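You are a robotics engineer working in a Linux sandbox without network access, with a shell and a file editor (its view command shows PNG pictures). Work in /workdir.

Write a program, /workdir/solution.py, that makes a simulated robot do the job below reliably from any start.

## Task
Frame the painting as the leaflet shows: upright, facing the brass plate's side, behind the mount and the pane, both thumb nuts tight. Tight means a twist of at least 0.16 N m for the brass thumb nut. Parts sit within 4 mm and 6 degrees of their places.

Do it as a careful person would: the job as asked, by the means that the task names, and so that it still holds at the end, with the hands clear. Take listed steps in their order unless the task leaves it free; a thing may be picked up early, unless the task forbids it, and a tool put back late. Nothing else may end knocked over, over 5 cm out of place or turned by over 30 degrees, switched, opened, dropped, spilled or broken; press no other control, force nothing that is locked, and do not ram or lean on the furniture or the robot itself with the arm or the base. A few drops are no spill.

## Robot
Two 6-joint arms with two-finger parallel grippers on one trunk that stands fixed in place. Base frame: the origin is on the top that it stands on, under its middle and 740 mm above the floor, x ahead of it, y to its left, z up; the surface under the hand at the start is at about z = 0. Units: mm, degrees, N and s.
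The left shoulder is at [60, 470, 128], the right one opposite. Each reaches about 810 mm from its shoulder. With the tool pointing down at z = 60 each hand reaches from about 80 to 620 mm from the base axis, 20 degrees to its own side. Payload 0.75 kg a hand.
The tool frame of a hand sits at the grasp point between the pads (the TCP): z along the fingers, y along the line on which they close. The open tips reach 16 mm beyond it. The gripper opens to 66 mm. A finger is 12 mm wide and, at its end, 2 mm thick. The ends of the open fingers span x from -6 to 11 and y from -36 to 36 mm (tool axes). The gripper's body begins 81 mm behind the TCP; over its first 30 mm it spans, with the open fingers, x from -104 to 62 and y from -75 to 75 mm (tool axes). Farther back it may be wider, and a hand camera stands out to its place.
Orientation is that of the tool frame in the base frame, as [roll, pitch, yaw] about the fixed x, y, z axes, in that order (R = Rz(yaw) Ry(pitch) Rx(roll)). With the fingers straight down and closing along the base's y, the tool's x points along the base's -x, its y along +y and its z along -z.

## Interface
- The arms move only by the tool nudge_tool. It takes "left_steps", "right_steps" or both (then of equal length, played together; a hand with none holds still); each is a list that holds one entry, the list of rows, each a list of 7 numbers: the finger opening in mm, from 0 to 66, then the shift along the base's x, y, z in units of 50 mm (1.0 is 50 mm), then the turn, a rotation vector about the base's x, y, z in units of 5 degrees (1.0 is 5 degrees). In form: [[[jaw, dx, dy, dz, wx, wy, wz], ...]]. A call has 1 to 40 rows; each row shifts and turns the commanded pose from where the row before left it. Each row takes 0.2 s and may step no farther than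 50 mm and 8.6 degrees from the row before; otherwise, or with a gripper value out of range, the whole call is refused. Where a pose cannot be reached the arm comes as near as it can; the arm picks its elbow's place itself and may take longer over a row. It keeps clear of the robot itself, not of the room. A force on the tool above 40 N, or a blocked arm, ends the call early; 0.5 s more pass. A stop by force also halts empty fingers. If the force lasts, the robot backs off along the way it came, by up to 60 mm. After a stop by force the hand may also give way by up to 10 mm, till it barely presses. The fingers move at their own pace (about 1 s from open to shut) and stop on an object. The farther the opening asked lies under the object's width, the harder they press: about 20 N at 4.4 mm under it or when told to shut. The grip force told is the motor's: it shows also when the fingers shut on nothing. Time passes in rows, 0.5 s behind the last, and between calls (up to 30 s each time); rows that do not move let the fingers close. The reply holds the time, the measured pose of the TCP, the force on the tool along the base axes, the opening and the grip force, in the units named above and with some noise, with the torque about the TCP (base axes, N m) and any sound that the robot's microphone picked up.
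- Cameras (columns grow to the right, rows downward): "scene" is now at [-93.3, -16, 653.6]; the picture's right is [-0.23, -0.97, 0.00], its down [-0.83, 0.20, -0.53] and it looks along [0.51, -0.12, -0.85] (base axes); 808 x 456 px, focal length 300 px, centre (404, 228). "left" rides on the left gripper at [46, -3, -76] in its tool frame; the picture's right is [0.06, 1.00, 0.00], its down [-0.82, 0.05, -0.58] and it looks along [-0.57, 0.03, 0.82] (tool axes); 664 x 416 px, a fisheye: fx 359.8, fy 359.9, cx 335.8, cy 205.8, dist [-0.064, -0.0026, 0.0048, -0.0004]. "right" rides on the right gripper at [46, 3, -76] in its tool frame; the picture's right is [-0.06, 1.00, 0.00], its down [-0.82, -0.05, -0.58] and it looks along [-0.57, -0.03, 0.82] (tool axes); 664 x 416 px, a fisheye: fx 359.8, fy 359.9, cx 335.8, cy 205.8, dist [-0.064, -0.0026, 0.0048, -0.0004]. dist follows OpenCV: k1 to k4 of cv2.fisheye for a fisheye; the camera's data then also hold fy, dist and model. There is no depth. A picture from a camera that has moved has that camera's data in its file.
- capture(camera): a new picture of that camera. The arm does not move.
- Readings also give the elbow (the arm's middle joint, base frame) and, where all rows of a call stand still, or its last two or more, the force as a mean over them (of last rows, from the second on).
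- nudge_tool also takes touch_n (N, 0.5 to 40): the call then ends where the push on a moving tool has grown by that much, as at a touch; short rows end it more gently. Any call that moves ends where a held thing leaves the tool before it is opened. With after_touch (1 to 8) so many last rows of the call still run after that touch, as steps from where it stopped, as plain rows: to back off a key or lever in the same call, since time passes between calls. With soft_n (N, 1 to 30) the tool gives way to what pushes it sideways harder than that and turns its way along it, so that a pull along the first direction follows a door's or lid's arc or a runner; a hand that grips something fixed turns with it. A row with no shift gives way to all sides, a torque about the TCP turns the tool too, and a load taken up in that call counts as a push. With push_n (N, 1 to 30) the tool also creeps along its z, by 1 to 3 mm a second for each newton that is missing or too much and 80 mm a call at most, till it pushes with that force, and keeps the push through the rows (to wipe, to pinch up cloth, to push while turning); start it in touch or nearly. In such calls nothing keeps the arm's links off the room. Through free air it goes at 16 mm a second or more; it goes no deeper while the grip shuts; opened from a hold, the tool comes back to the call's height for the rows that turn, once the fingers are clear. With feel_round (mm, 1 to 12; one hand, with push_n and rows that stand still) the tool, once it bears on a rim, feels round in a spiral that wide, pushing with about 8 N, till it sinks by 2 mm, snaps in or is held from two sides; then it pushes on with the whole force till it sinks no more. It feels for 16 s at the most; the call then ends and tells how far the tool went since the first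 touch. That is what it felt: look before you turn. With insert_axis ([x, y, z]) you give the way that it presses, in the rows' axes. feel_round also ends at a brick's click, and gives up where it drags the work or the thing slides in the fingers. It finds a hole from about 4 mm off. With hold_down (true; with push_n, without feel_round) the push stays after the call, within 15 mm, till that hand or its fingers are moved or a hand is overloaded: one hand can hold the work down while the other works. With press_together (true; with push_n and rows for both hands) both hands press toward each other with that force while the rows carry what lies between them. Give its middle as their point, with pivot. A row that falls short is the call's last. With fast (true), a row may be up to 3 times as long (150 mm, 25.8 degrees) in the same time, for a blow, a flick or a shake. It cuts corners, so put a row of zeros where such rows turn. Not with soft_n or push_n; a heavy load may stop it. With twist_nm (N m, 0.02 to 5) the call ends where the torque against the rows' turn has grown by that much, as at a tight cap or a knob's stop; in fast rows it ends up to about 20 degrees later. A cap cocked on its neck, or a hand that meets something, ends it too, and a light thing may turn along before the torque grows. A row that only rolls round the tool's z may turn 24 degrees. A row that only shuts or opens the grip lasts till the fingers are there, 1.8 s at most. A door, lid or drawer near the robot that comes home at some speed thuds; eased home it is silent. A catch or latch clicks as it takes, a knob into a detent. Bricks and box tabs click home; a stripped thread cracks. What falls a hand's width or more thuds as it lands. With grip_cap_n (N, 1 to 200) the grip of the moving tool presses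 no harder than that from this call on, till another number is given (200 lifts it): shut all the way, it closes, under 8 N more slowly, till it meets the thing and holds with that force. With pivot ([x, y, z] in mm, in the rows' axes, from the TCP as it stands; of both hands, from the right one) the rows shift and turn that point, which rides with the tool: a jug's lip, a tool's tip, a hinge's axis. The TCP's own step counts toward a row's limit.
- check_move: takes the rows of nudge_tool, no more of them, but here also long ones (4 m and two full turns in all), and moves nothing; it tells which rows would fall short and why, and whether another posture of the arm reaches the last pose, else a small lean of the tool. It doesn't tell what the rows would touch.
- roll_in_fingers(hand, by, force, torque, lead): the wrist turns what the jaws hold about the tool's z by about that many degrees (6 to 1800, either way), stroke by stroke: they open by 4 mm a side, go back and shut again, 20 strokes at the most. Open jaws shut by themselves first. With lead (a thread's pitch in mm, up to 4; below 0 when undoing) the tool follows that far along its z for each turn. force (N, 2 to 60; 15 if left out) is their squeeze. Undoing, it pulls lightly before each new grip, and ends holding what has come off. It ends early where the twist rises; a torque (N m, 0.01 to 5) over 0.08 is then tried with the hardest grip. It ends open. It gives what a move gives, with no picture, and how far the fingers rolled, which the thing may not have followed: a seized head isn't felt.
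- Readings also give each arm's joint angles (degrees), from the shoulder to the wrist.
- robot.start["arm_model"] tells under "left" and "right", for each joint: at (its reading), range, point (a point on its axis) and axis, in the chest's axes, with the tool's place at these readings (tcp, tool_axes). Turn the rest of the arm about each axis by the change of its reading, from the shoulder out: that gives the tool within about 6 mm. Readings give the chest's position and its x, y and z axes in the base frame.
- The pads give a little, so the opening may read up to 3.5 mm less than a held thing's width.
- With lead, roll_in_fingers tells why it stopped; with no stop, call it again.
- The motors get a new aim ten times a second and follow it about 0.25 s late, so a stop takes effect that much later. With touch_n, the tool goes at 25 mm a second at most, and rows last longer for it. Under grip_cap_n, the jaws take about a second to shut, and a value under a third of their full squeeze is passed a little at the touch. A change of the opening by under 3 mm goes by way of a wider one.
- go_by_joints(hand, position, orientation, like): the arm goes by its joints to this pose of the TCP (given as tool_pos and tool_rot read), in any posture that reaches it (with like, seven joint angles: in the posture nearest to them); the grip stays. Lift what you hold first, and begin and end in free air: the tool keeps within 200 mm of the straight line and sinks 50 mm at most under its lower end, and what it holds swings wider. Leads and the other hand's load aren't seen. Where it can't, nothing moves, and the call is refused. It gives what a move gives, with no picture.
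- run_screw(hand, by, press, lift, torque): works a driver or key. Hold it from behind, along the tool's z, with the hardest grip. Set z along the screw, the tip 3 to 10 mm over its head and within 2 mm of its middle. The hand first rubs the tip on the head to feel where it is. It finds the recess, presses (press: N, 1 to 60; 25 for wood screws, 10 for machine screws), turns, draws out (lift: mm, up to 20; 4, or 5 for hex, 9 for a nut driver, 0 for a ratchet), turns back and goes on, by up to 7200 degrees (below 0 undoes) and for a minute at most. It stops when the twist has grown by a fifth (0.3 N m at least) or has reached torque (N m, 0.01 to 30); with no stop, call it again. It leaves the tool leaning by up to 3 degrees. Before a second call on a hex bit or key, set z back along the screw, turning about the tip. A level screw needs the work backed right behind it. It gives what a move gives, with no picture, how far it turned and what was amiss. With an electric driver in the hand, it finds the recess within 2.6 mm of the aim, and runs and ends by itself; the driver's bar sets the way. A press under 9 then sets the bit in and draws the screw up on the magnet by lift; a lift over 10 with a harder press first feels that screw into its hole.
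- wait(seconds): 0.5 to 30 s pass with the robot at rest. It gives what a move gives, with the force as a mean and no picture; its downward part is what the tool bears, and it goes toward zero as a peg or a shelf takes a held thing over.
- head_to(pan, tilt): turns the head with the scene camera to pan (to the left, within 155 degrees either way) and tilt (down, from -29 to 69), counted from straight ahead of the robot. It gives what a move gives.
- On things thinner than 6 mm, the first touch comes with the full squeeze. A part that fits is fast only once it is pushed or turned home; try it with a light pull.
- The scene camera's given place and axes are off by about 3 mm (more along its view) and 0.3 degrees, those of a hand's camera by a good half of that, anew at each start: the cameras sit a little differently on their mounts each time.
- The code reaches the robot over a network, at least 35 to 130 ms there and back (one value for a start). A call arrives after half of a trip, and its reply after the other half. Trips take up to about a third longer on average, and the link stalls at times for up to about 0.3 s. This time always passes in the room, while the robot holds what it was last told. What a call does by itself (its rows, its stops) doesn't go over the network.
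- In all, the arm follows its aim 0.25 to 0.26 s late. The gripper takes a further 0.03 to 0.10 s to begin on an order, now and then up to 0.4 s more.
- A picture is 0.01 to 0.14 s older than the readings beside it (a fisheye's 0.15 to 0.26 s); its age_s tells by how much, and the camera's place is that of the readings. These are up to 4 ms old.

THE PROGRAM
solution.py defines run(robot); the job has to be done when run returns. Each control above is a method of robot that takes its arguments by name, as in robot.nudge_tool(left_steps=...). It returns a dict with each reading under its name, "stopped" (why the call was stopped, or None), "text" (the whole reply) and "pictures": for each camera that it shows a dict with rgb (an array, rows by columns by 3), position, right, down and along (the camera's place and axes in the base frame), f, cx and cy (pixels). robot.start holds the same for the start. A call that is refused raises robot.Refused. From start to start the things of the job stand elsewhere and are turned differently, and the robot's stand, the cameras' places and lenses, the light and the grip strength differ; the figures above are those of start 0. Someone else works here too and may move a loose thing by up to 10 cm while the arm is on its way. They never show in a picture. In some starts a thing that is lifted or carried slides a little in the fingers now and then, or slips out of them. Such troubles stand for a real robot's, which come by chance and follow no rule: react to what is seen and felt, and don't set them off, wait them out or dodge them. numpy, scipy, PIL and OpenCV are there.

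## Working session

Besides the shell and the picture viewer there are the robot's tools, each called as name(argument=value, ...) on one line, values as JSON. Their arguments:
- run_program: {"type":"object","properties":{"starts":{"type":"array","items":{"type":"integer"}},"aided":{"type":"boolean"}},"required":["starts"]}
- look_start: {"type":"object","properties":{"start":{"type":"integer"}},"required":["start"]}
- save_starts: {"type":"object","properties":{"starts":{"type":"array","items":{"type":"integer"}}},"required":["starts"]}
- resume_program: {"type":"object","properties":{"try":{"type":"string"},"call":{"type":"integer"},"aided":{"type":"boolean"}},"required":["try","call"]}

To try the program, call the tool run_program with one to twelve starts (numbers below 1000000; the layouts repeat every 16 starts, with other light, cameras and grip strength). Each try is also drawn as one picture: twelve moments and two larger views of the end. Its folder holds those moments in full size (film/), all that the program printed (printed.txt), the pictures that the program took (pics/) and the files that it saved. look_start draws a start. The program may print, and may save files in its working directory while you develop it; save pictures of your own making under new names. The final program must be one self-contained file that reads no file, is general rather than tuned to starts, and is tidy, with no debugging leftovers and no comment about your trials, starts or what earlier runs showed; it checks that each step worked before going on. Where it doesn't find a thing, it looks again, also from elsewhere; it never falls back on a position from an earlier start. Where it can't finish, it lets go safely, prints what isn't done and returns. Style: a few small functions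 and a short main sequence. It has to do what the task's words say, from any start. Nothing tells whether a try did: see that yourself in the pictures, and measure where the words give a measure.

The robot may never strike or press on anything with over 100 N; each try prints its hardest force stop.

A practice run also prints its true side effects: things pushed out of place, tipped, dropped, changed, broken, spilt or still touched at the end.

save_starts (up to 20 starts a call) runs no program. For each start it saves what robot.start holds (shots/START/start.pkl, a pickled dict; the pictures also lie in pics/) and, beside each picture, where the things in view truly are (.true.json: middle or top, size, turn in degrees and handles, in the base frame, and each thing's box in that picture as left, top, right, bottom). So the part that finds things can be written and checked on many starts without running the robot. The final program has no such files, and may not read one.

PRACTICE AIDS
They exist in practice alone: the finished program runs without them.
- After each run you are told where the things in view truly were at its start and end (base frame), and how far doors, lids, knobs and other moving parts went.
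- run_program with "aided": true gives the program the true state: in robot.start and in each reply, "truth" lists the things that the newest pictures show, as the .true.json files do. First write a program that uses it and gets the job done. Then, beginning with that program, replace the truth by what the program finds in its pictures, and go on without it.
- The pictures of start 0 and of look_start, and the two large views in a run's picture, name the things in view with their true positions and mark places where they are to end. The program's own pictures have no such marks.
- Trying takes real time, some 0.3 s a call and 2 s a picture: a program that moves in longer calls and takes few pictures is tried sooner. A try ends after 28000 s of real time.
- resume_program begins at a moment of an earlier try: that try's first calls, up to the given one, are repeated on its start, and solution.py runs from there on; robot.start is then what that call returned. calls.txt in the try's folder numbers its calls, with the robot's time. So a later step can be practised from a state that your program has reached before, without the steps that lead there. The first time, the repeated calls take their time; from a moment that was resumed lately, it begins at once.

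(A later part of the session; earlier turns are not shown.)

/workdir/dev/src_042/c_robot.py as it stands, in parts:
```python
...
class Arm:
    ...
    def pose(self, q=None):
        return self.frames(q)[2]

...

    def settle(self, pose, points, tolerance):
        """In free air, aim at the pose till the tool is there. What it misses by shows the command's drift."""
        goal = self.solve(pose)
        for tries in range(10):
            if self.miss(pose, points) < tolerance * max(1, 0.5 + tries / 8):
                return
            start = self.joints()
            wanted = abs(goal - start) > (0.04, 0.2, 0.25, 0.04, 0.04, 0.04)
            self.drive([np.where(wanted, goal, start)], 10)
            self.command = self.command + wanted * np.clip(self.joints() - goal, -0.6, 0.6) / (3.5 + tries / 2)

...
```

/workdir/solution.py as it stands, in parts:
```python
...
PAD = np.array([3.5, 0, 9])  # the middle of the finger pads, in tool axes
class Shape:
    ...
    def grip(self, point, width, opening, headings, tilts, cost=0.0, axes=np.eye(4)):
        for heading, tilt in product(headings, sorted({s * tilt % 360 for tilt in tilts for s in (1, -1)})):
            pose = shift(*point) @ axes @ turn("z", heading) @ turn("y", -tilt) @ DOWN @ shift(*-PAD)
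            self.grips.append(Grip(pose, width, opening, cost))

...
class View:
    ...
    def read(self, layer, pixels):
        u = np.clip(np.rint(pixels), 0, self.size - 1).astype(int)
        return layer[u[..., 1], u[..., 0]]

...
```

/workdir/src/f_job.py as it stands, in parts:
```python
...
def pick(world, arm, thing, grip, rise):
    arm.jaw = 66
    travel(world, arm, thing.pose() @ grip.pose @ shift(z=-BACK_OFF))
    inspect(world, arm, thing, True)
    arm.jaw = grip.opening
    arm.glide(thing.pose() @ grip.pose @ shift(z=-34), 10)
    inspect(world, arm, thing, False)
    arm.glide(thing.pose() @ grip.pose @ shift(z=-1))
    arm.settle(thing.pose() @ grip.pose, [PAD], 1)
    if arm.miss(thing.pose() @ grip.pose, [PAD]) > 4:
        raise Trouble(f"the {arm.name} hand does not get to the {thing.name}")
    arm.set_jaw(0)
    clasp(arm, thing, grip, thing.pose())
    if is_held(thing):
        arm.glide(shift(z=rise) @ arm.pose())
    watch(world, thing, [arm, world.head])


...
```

```bash
cd /workdir && python3 - <<'EOF'
p='src/c_robot.py'; s=open(p).read()
assert s.count("for tries in range(10):")==1
s=s.replace("def settle(self, pose, points, tolerance):","def settle(self, pose, points, tolerance, most=10):").replace("for tries in range(10):","for tries in range(most):")
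open(p,'w').write(s)
p='src/f_job.py'; s=open(p).read()
old="    arm.settle(thing.pose() @ grip.pose, [PAD], 1)\n"
assert old in s; s=s.replace(old,"    arm.settle(thing.pose() @ grip.pose, [PAD], 1, most=4)  # if a finger touches, each new aim presses harder\n")
open(p,'w').write(s)
EOF
dev/build.sh final && cp -r src dev/src_043 && diff dev/solution_042.py solution.py; awk 'length>120' solution.py; cd dev; OMP_NUM_THREADS=1 timeout 60 python3 t_dry.py 5 2>&1 | tail -3
```

```text
1985 solution.py
1042c1042
<     def settle(self, pose, points, tolerance):
---
>     def settle(self, pose, points, tolerance, most=10):
1045c1045
<         for tries in range(10):
---
>         for tries in range(most):
1628c1628
<     arm.settle(thing.pose() @ grip.pose, [PAD], 1)
---
>     arm.settle(thing.pose() @ grip.pose, [PAD], 1, most=4)  # if a finger touches, each new aim presses harder
1637a1638,1641
> def first_in_reach(arm, poses):
>     return next((pose for pose in poses if leeway(arm.solve(pose)) > -3), poses[-1])
> 
> 
1639,1640c1643
<     """Go straight to the first of the poses that the arm reaches."""
<     arm.glide(next((pose for pose in poses if leeway(arm.solve(pose)) > -3), poses[-1]), 8)
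---
>     arm.glide(first_in_reach(arm, poses), 8)
1802c1805,1806
<         travel(world, arm, shift(z=seat.entry + 24) @ seat.poses()[number] @ grip.pose)
---
>         above = [shift(z=seat.entry + more) @ seat.poses()[number] @ grip.pose for more in range(24, 11, -2)]
>         travel(world, arm, first_in_reach(arm, above))
5 [190, 2237] [1, 1, 1, 1, 1, 1, 1, 1, 1, 1] 34s
```

run_program(starts=[359,360,361,362,363,364,365,366,371,373])

```text
start 359: the program ran to its end; ended at 1546 s after 729 calls; force stops 0; side effects: none; picture: runs/043_start359/film.png
truly, at the start (base frame, mm): grooved frame side middle [163.0, 14.0, 52.0], turned 158.0 degrees; grooved frame side middle [223.0, -68.0, 52.0], turned 23.0 degrees; wheat field painting middle [320.0, 421.0, 65.0], turned -101.0 degrees; cream window mount middle [428.0, 400.0, 65.0], turned -101.0 degrees; clear pane middle [374.0, 410.0, 65.0], turned -101.0 degrees; frame top rail middle [345.0, -182.0, 11.0], turned 91.0 degrees; brass thumb nut middle [242.0, -122.0, 11.0], turned 2.0 degrees; brass thumb nut middle [350.0, -417.0, 11.0], turned 135.0 degrees; slate plinth middle [330.0, 100.0, 83.0], turned -90.0 degrees; slotted block middle [374.0, 410.0, 15.0], turned -101.0 degrees; leaflet middle [522.0, -128.0, 133.0], turned -87.0 degrees
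truly, at the end (base frame, mm): grooved frame side middle [324.0, 21.0, 88.0], turned -93.0 degrees; grooved frame side middle [330.0, 186.0, 88.0], turned 89.0 degrees; wheat field painting middle [337.0, 102.0, 87.0], turned -92.0 degrees; cream window mount middle [327.0, 104.0, 87.0], turned -92.0 degrees; clear pane middle [318.0, 104.0, 87.0], turned -92.0 degrees; frame top rail middle [327.0, 102.0, 145.0], turned 88.0 degrees; brass thumb nut middle [324.0, 16.0, 166.0], turned -128.0 degrees; brass thumb nut middle [330.0, 188.0, 166.0], turned 166.0 degrees; slotted block middle [374.0, 410.0, 15.0], turned -101.0 degrees
right side: the fingers do not hold the side
right thumb nut: the thumb nut is not where it was
The painting is framed.

start 360: the program ran to its end; ended at 1682 s after 887 calls; force stops 0; side effects: none; picture: runs/043_start360/film.png
truly, at the start (base frame, mm): grooved frame side middle [95.0, -146.0, 52.0], turned -94.0 degrees; grooved frame side middle [226.0, -182.0, 52.0], turned -17.0 degrees; wheat field painting middle [216.0, 282.0, 65.0], turned -125.0 degrees; cream window mount middle [306.0, 218.0, 65.0], turned -125.0 degrees; clear pane middle [261.0, 250.0, 65.0], turned -125.0 degrees; frame top rail middle [326.0, -267.0, 11.0], turned 80.0 degrees; brass thumb nut middle [151.0, -272.0, 11.0], turned -101.0 degrees; brass thumb nut middle [215.0, -471.0, 11.0], turned 107.0 degrees; slate plinth middle [280.0, 0.0, 83.0], turned -90.0 degrees; slotted block middle [261.0, 250.0, 15.0], turned -125.0 degrees; leaflet middle [517.0, -256.0, 133.0], turned -84.0 degrees
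truly, at the end (base frame, mm): grooved frame side middle [281.0, -82.0, 88.0], turned -91.0 degrees; grooved frame side middle [283.0, 84.0, 88.0], turned 91.0 degrees; wheat field painting middle [291.0, 2.0, 87.0], turned -91.0 degrees; cream window mount middle [282.0, 3.0, 87.0], turned -91.0 degrees; clear pane middle [272.0, 2.0, 87.0], turned -91.0 degrees; frame top rail middle [282.0, 0.0, 145.0], turned 89.0 degrees; brass thumb nut middle [281.0, -85.0, 166.0], turned -120.0 degrees; brass thumb nut middle [283.0, 87.0, 166.0], turned 9.0 degrees; slotted block middle [261.0, 250.0, 15.0], turned -126.0 degrees; leaflet middle [517.0, -256.0, 133.0], turned -84.0 degrees
left side: the side sticks in its guides
left side: the side sticks in its guides
The painting is framed.

start 361: the program ran to its end; ended at 1517 s after 763 calls; force stops 0; side effects: none; picture: runs/043_start361/film.png
truly, at the start (base frame, mm): grooved frame side middle [236.0, -163.0, 52.0], turned 16.0 degrees; grooved frame side middle [195.0, -264.0, 52.0], turned -116.0 degrees; wheat field painting middle [115.0, 247.0, 65.0], turned -67.0 degrees; cream window mount middle [216.0, 290.0, 65.0], turned -67.0 degrees; clear pane middle [165.0, 268.0, 65.0], turned -67.0 degrees; frame top rail middle [103.0, -135.0, 11.0], turned -90.0 degrees; brass thumb nut middle [170.0, -368.0, 11.0], turned -31.0 degrees; brass thumb nut middle [298.0, -417.0, 11.0], turned 143.0 degrees; leaflet middle [451.0, -372.0, 133.0], turned -87.0 degrees; slate plinth middle [280.0, 0.0, 83.0], turned -90.0 degrees; slotted block middle [165.0, 268.0, 15.0], turned -67.0 degrees
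truly, at the end (base frame, mm): grooved frame side middle [282.0, 83.0, 88.0], turned 91.0 degrees; grooved frame side middle [279.0, -83.0, 88.0], turned -93.0 degrees; wheat field painting middle [290.0, 0.0, 87.0], turned -91.0 degrees; cream window mount middle [281.0, 1.0, 87.0], turned -91.0 degrees; clear pane middle [272.0, -1.0, 87.0], turned -91.0 degrees; frame top rail middle [281.0, -1.0, 145.0], turned -91.0 degrees; brass thumb nut middle [282.0, 86.0, 166.0], turned -46.0 degrees; brass thumb nut middle [279.0, -86.0, 166.0], turned 176.0 degrees; leaflet middle [451.0, -372.0, 133.0], turned -87.0 degrees; slotted block middle [165.0, 268.0, 15.0], turned -67.0 degrees
left thumb nut: the thumb nut is not where it was
The painting is framed.

start 362: the program ran to its end; ended at 1592 s after 813 calls; force stops 0; side effects: none; picture: runs/043_start362/film.png
truly, at the start (base frame, mm): grooved frame side middle [377.0, -119.0, 52.0], turned 112.0 degrees; grooved frame side middle [170.0, -140.0, 52.0], turned -90.0 degrees; wheat field painting middle [251.0, 419.0, 65.0], turned -125.0 degrees; cream window mount middle [341.0, 357.0, 65.0], turned -125.0 degrees; clear pane middle [296.0, 388.0, 65.0], turned -125.0 degrees; frame top rail middle [462.0, 37.0, 11.0], turned 85.0 degrees; brass thumb nut middle [370.0, -299.0, 11.0], turned -121.0 degrees; brass thumb nut middle [401.0, -222.0, 11.0], turned -29.0 degrees; slate plinth middle [330.0, 100.0, 83.0], turned -90.0 degrees; slotted block middle [296.0, 388.0, 15.0], turned -125.0 degrees; leaflet middle [611.0, -243.0, 133.0], turned -89.0 degrees
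truly, at the end (base frame, mm): grooved frame side middle [329.0, 181.0, 88.0], turned 90.0 degrees; grooved frame side middle [326.0, 16.0, 88.0], turned -93.0 degrees; wheat field painting middle [337.0, 99.0, 87.0], turned -91.0 degrees; cream window mount middle [328.0, 99.0, 87.0], turned -91.0 degrees; clear pane middle [318.0, 98.0, 87.0], turned -91.0 degrees; frame top rail middle [328.0, 98.0, 145.0], turned 89.0 degrees; brass thumb nut middle [329.0, 185.0, 166.0], turned -104.0 degrees; brass thumb nut middle [326.0, 13.0, 166.0], turned 41.0 degrees; slotted block middle [296.0, 388.0, 15.0], turned -125.0 degrees
The painting is framed.

start 363: the program ran to its end; ended at 1362 s after 671 calls; force stops 0; side effects: none; picture: runs/043_start363/film.png
truly, at the start (base frame, mm): grooved frame side middle [340.0, -267.0, 52.0], turned 174.0 degrees; grooved frame side middle [295.0, -266.0, 52.0], turned 6.0 degrees; wheat field painting middle [312.0, 203.0, 65.0], turned -65.0 degrees; cream window mount middle [411.0, 251.0, 65.0], turned -65.0 degrees; clear pane middle [361.0, 227.0, 65.0], turned -65.0 degrees; frame top rail middle [109.0, -150.0, 11.0], turned -50.0 degrees; brass thumb nut middle [339.0, -359.0, 11.0], turned -83.0 degrees; brass thumb nut middle [201.0, -388.0, 11.0], turned 103.0 degrees; slate plinth middle [330.0, -50.0, 83.0], turned -90.0 degrees; slotted block middle [361.0, 227.0, 15.0], turned -65.0 degrees; leaflet middle [572.0, -319.0, 133.0], turned -81.0 degrees
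truly, at the end (base frame, mm): grooved frame side middle [329.0, -131.0, 88.0], turned -92.0 degrees; grooved frame side middle [329.0, 34.0, 88.0], turned 92.0 degrees; wheat field painting middle [338.0, -49.0, 87.0], turned -90.0 degrees; cream window mount middle [329.0, -49.0, 87.0], turned -90.0 degrees; clear pane middle [319.0, -49.0, 87.0], turned -90.0 degrees; frame top rail middle [329.0, -48.0, 145.0], turned -90.0 degrees; brass thumb nut middle [329.0, -135.0, 166.0], turned -50.0 degrees; brass thumb nut middle [329.0, 37.0, 166.0], turned 72.0 degrees; slotted block middle [361.0, 227.0, 15.0], turned -65.0 degrees; leaflet middle [572.0, -319.0, 133.0], turned -81.0 degrees
The painting is framed.

start 364: the program ran to its end; ended at 1415 s after 725 calls; force stops 0; side effects: none; picture: runs/043_start364/film.png
truly, at the start (base frame, mm): grooved frame side middle [109.0, -153.0, 52.0], turned -22.0 degrees; grooved frame side middle [247.0, -226.0, 52.0], turned -16.0 degrees; wheat field painting middle [166.0, 230.0, 65.0], turned -53.0 degrees; cream window mount middle [254.0, 296.0, 65.0], turned -53.0 degrees; clear pane middle [210.0, 263.0, 65.0], turned -53.0 degrees; frame top rail middle [356.0, -351.0, 11.0], turned 57.0 degrees; brass thumb nut middle [157.0, -235.0, 11.0], turned -72.0 degrees; brass thumb nut middle [235.0, -374.0, 11.0], turned -9.0 degrees; slate plinth middle [280.0, 0.0, 83.0], turned -90.0 degrees; slotted block middle [210.0, 263.0, 15.0], turned -53.0 degrees; leaflet middle [559.0, -348.0, 133.0], turned -91.0 degrees
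truly, at the end (base frame, mm): grooved frame side middle [282.0, 82.0, 88.0], turned 93.0 degrees; grooved frame side middle [285.0, -84.0, 88.0], turned -90.0 degrees; wheat field painting middle [293.0, 0.0, 87.0], turned -89.0 degrees; cream window mount middle [283.0, 0.0, 87.0], turned -89.0 degrees; clear pane middle [274.0, -1.0, 87.0], turned -89.0 degrees; frame top rail middle [284.0, -2.0, 145.0], turned 91.0 degrees; brass thumb nut middle [285.0, -87.0, 166.0], turned -104.0 degrees; brass thumb nut middle [282.0, 85.0, 166.0], turned -81.0 degrees; slotted block middle [210.0, 263.0, 15.0], turned -53.0 degrees; leaflet middle [559.0, -348.0, 133.0], turned -91.0 degrees
The painting is framed.

start 365: the program ran to its end; ended at 1424 s after 700 calls; force stops 0; side effects: none; picture: runs/043_start365/film.png
truly, at the start (base frame, mm): grooved frame side middle [143.0, -132.0, 52.0], turned -167.0 degrees; grooved frame side middle [159.0, -237.0, 52.0], turned 113.0 degrees; wheat field painting middle [312.0, 360.0, 65.0], turned -119.0 degrees; cream window mount middle [408.0, 306.0, 65.0], turned -119.0 degrees; clear pane middle [360.0, 333.0, 65.0], turned -119.0 degrees; frame top rail middle [301.0, -187.0, 11.0], turned -78.0 degrees; brass thumb nut middle [285.0, -359.0, 11.0], turned -91.0 degrees; brass thumb nut middle [250.0, -503.0, 11.0], turned 119.0 degrees; slate plinth middle [230.0, 50.0, 83.0], turned -90.0 degrees; slotted block middle [360.0, 333.0, 15.0], turned -119.0 degrees; leaflet middle [510.0, -326.0, 133.0], turned -91.0 degrees
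truly, at the end (base frame, mm): grooved frame side middle [229.0, 130.0, 88.0], turned 94.0 degrees; grooved frame side middle [237.0, -35.0, 88.0], turned -88.0 degrees; wheat field painting middle [242.0, 49.0, 87.0], turned -87.0 degrees; cream window mount middle [233.0, 48.0, 87.0], turned -87.0 degrees; clear pane middle [223.0, 47.0, 87.0], turned -87.0 degrees; frame top rail middle [233.0, 47.0, 145.0], turned 93.0 degrees; brass thumb nut middle [237.0, -39.0, 166.0], turned -47.0 degrees; brass thumb nut middle [229.0, 133.0, 166.0], turned 97.0 degrees; slotted block middle [360.0, 333.0, 15.0], turned -119.0 degrees; leaflet middle [510.0, -326.0, 133.0], turned -91.0 degrees
left thumb nut: the thumb nut is not where it was
The painting is framed.

start 366: the program ran to its end; ended at 1580 s after 765 calls; force stops 0; side effects: none; picture: runs/043_start366/film.png
truly, at the start (base frame, mm): grooved frame side middle [173.0, -84.0, 52.0], turned -5.0 degrees; grooved frame side middle [179.0, -235.0, 52.0], turned 56.0 degrees; wheat field painting middle [164.0, 305.0, 65.0], turned -98.0 degrees; cream window mount middle [273.0, 289.0, 65.0], turned -98.0 degrees; clear pane middle [219.0, 297.0, 65.0], turned -98.0 degrees; frame top rail middle [299.0, -253.0, 11.0], turned 71.0 degrees; brass thumb nut middle [147.0, -367.0, 11.0], turned -129.0 degrees; brass thumb nut middle [356.0, -405.0, 11.0], turned -93.0 degrees; slate plinth middle [280.0, 0.0, 83.0], turned -90.0 degrees; slotted block middle [219.0, 297.0, 15.0], turned -98.0 degrees; leaflet middle [498.0, -391.0, 133.0], turned -91.0 degrees
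truly, at the end (base frame, mm): grooved frame side middle [281.0, 82.0, 88.0], turned 91.0 degrees; grooved frame side middle [281.0, -83.0, 88.0], turned -90.0 degrees; wheat field painting middle [290.0, 0.0, 87.0], turned -90.0 degrees; cream window mount middle [281.0, 0.0, 87.0], turned -90.0 degrees; clear pane middle [272.0, 0.0, 87.0], turned -90.0 degrees; frame top rail middle [281.0, -1.0, 145.0], turned 90.0 degrees; brass thumb nut middle [281.0, 86.0, 166.0], turned -81.0 degrees; brass thumb nut middle [281.0, -86.0, 166.0], turned -2.0 degrees; leaflet middle [498.0, -391.0, 133.0], turned -91.0 degrees; slotted block middle [219.0, 297.0, 15.0], turned -98.0 degrees
mount: the mount sticks in its guides
left thumb nut: the thumb nut is not where it was
The painting is framed.

start 371: the program ran to its end; ended at 1392 s after 682 calls; force stops 0; side effects: none; picture: runs/043_start371/film.png
truly, at the start (base frame, mm): grooved frame side middle [203.0, -187.0, 52.0], turned 155.0 degrees; grooved frame side middle [126.0, -151.0, 52.0], turned 17.0 degrees; wheat field painting middle [167.0, 294.0, 65.0], turned -121.0 degrees; cream window mount middle [261.0, 237.0, 65.0], turned -121.0 degrees; clear pane middle [214.0, 265.0, 65.0], turned -121.0 degrees; frame top rail middle [346.0, -315.0, 11.0], turned 105.0 degrees; brass thumb nut middle [201.0, -321.0, 11.0], turned -80.0 degrees; brass thumb nut middle [191.0, -397.0, 11.0], turned 104.0 degrees; slate plinth middle [280.0, 0.0, 83.0], turned -90.0 degrees; leaflet middle [525.0, -235.0, 133.0], turned -89.0 degrees; slotted block middle [214.0, 265.0, 15.0], turned -121.0 degrees
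truly, at the end (base frame, mm): grooved frame side middle [278.0, -83.0, 88.0], turned -92.0 degrees; grooved frame side middle [281.0, 82.0, 88.0], turned 89.0 degrees; wheat field painting middle [290.0, 0.0, 87.0], turned -91.0 degrees; cream window mount middle [280.0, -2.0, 87.0], turned -91.0 degrees; clear pane middle [270.0, -1.0, 87.0], turned -91.0 degrees; frame top rail middle [280.0, -1.0, 145.0], turned -91.0 degrees; brass thumb nut middle [278.0, -86.0, 166.0], turned -42.0 degrees; brass thumb nut middle [281.0, 86.0, 166.0], turned -63.0 degrees; slotted block middle [214.0, 265.0, 15.0], turned -121.0 degrees; leaflet middle [525.0, -235.0, 133.0], turned -89.0 degrees
right side: the fingers do not hold the side
The painting is framed.

start 373: the program ran to its end; ended at 1599 s after 796 calls; force stops 0; side effects: none; picture: runs/043_start373/film.png
truly, at the start (base frame, mm): grooved frame side middle [196.0, -71.0, 52.0], turned -19.0 degrees; grooved frame side middle [118.0, -69.0, 52.0], turned 17.0 degrees; wheat field painting middle [209.0, 314.0, 65.0], turned -83.0 degrees; cream window mount middle [318.0, 326.0, 65.0], turned -83.0 degrees; clear pane middle [264.0, 320.0, 65.0], turned -83.0 degrees; frame top rail middle [394.0, -237.0, 11.0], turned 90.0 degrees; brass thumb nut middle [335.0, -177.0, 11.0], turned 82.0 degrees; brass thumb nut middle [331.0, -315.0, 11.0], turned 78.0 degrees; slate plinth middle [330.0, 100.0, 83.0], turned -90.0 degrees; slotted block middle [264.0, 320.0, 15.0], turned -83.0 degrees; leaflet middle [584.0, -268.0, 133.0], turned -78.0 degrees
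truly, at the end (base frame, mm): grooved frame side middle [326.0, 14.0, 88.0], turned -93.0 degrees; grooved frame side middle [330.0, 181.0, 88.0], turned 90.0 degrees; wheat field painting middle [337.0, 99.0, 87.0], turned -91.0 degrees; cream window mount middle [328.0, 99.0, 87.0], turned -91.0 degrees; clear pane middle [318.0, 97.0, 87.0], turned -91.0 degrees; frame top rail middle [328.0, 98.0, 145.0], turned 89.0 degrees; brass thumb nut middle [326.0, 12.0, 166.0], turned -51.0 degrees; brass thumb nut middle [330.0, 183.0, 166.0], turned -178.0 degrees; slotted block middle [264.0, 320.0, 15.0], turned -83.0 degrees; leaflet middle [584.0, -268.0, 133.0], turned -78.0 degrees
left thumb nut: the thumb nut is not where it was
The painting is framed.
```

```bash
cd /workdir && cmp solution.py runs/043_start373/solution.py && echo same; grep -n -i -E "open\(|pickle|truth|imwrite|AUDIT" solution.py
```

```text
same
```

View /workdir/runs/043_start366/film.png

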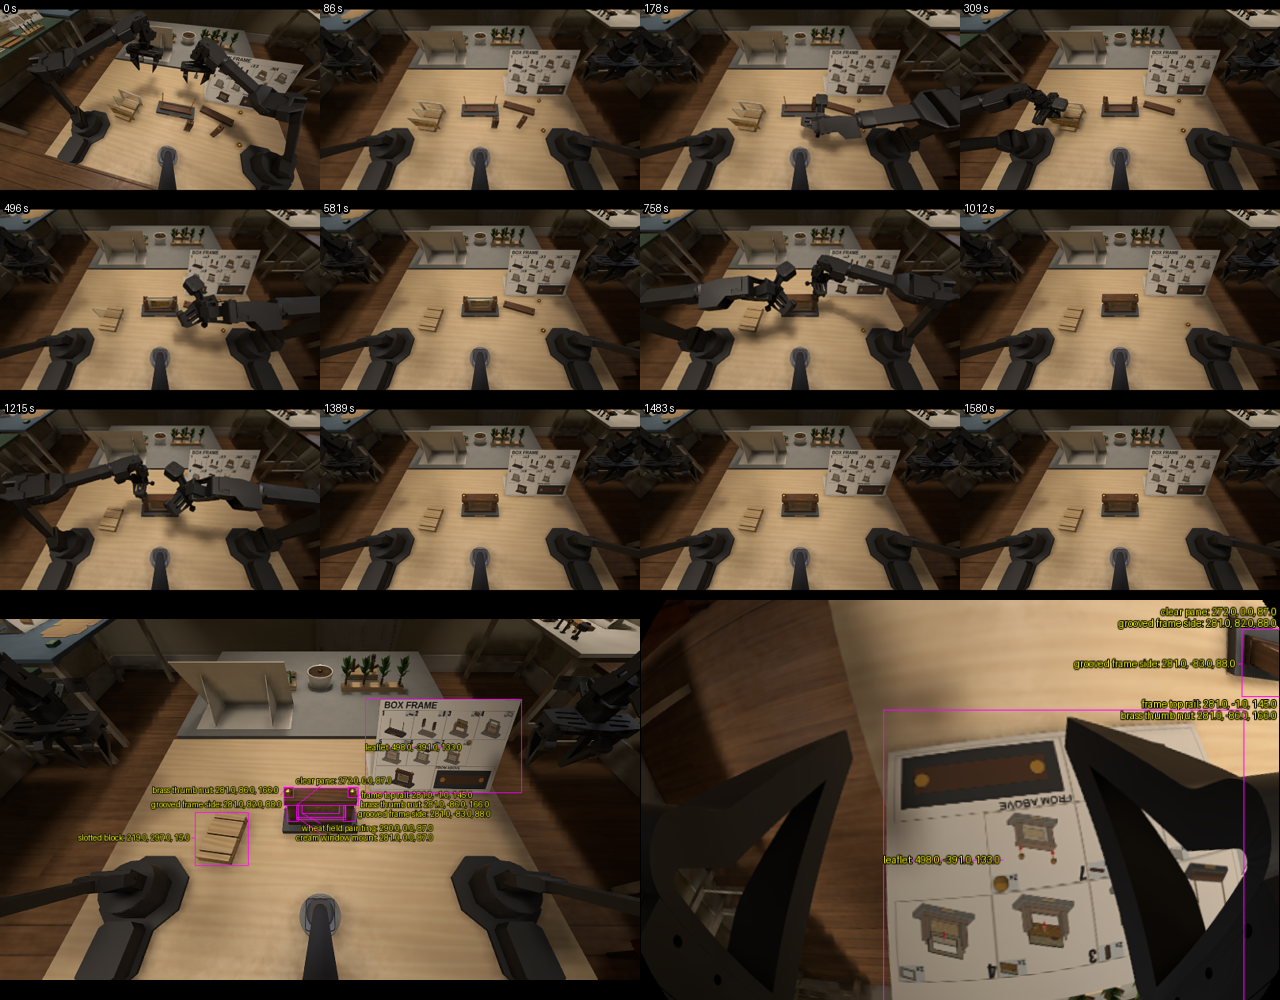

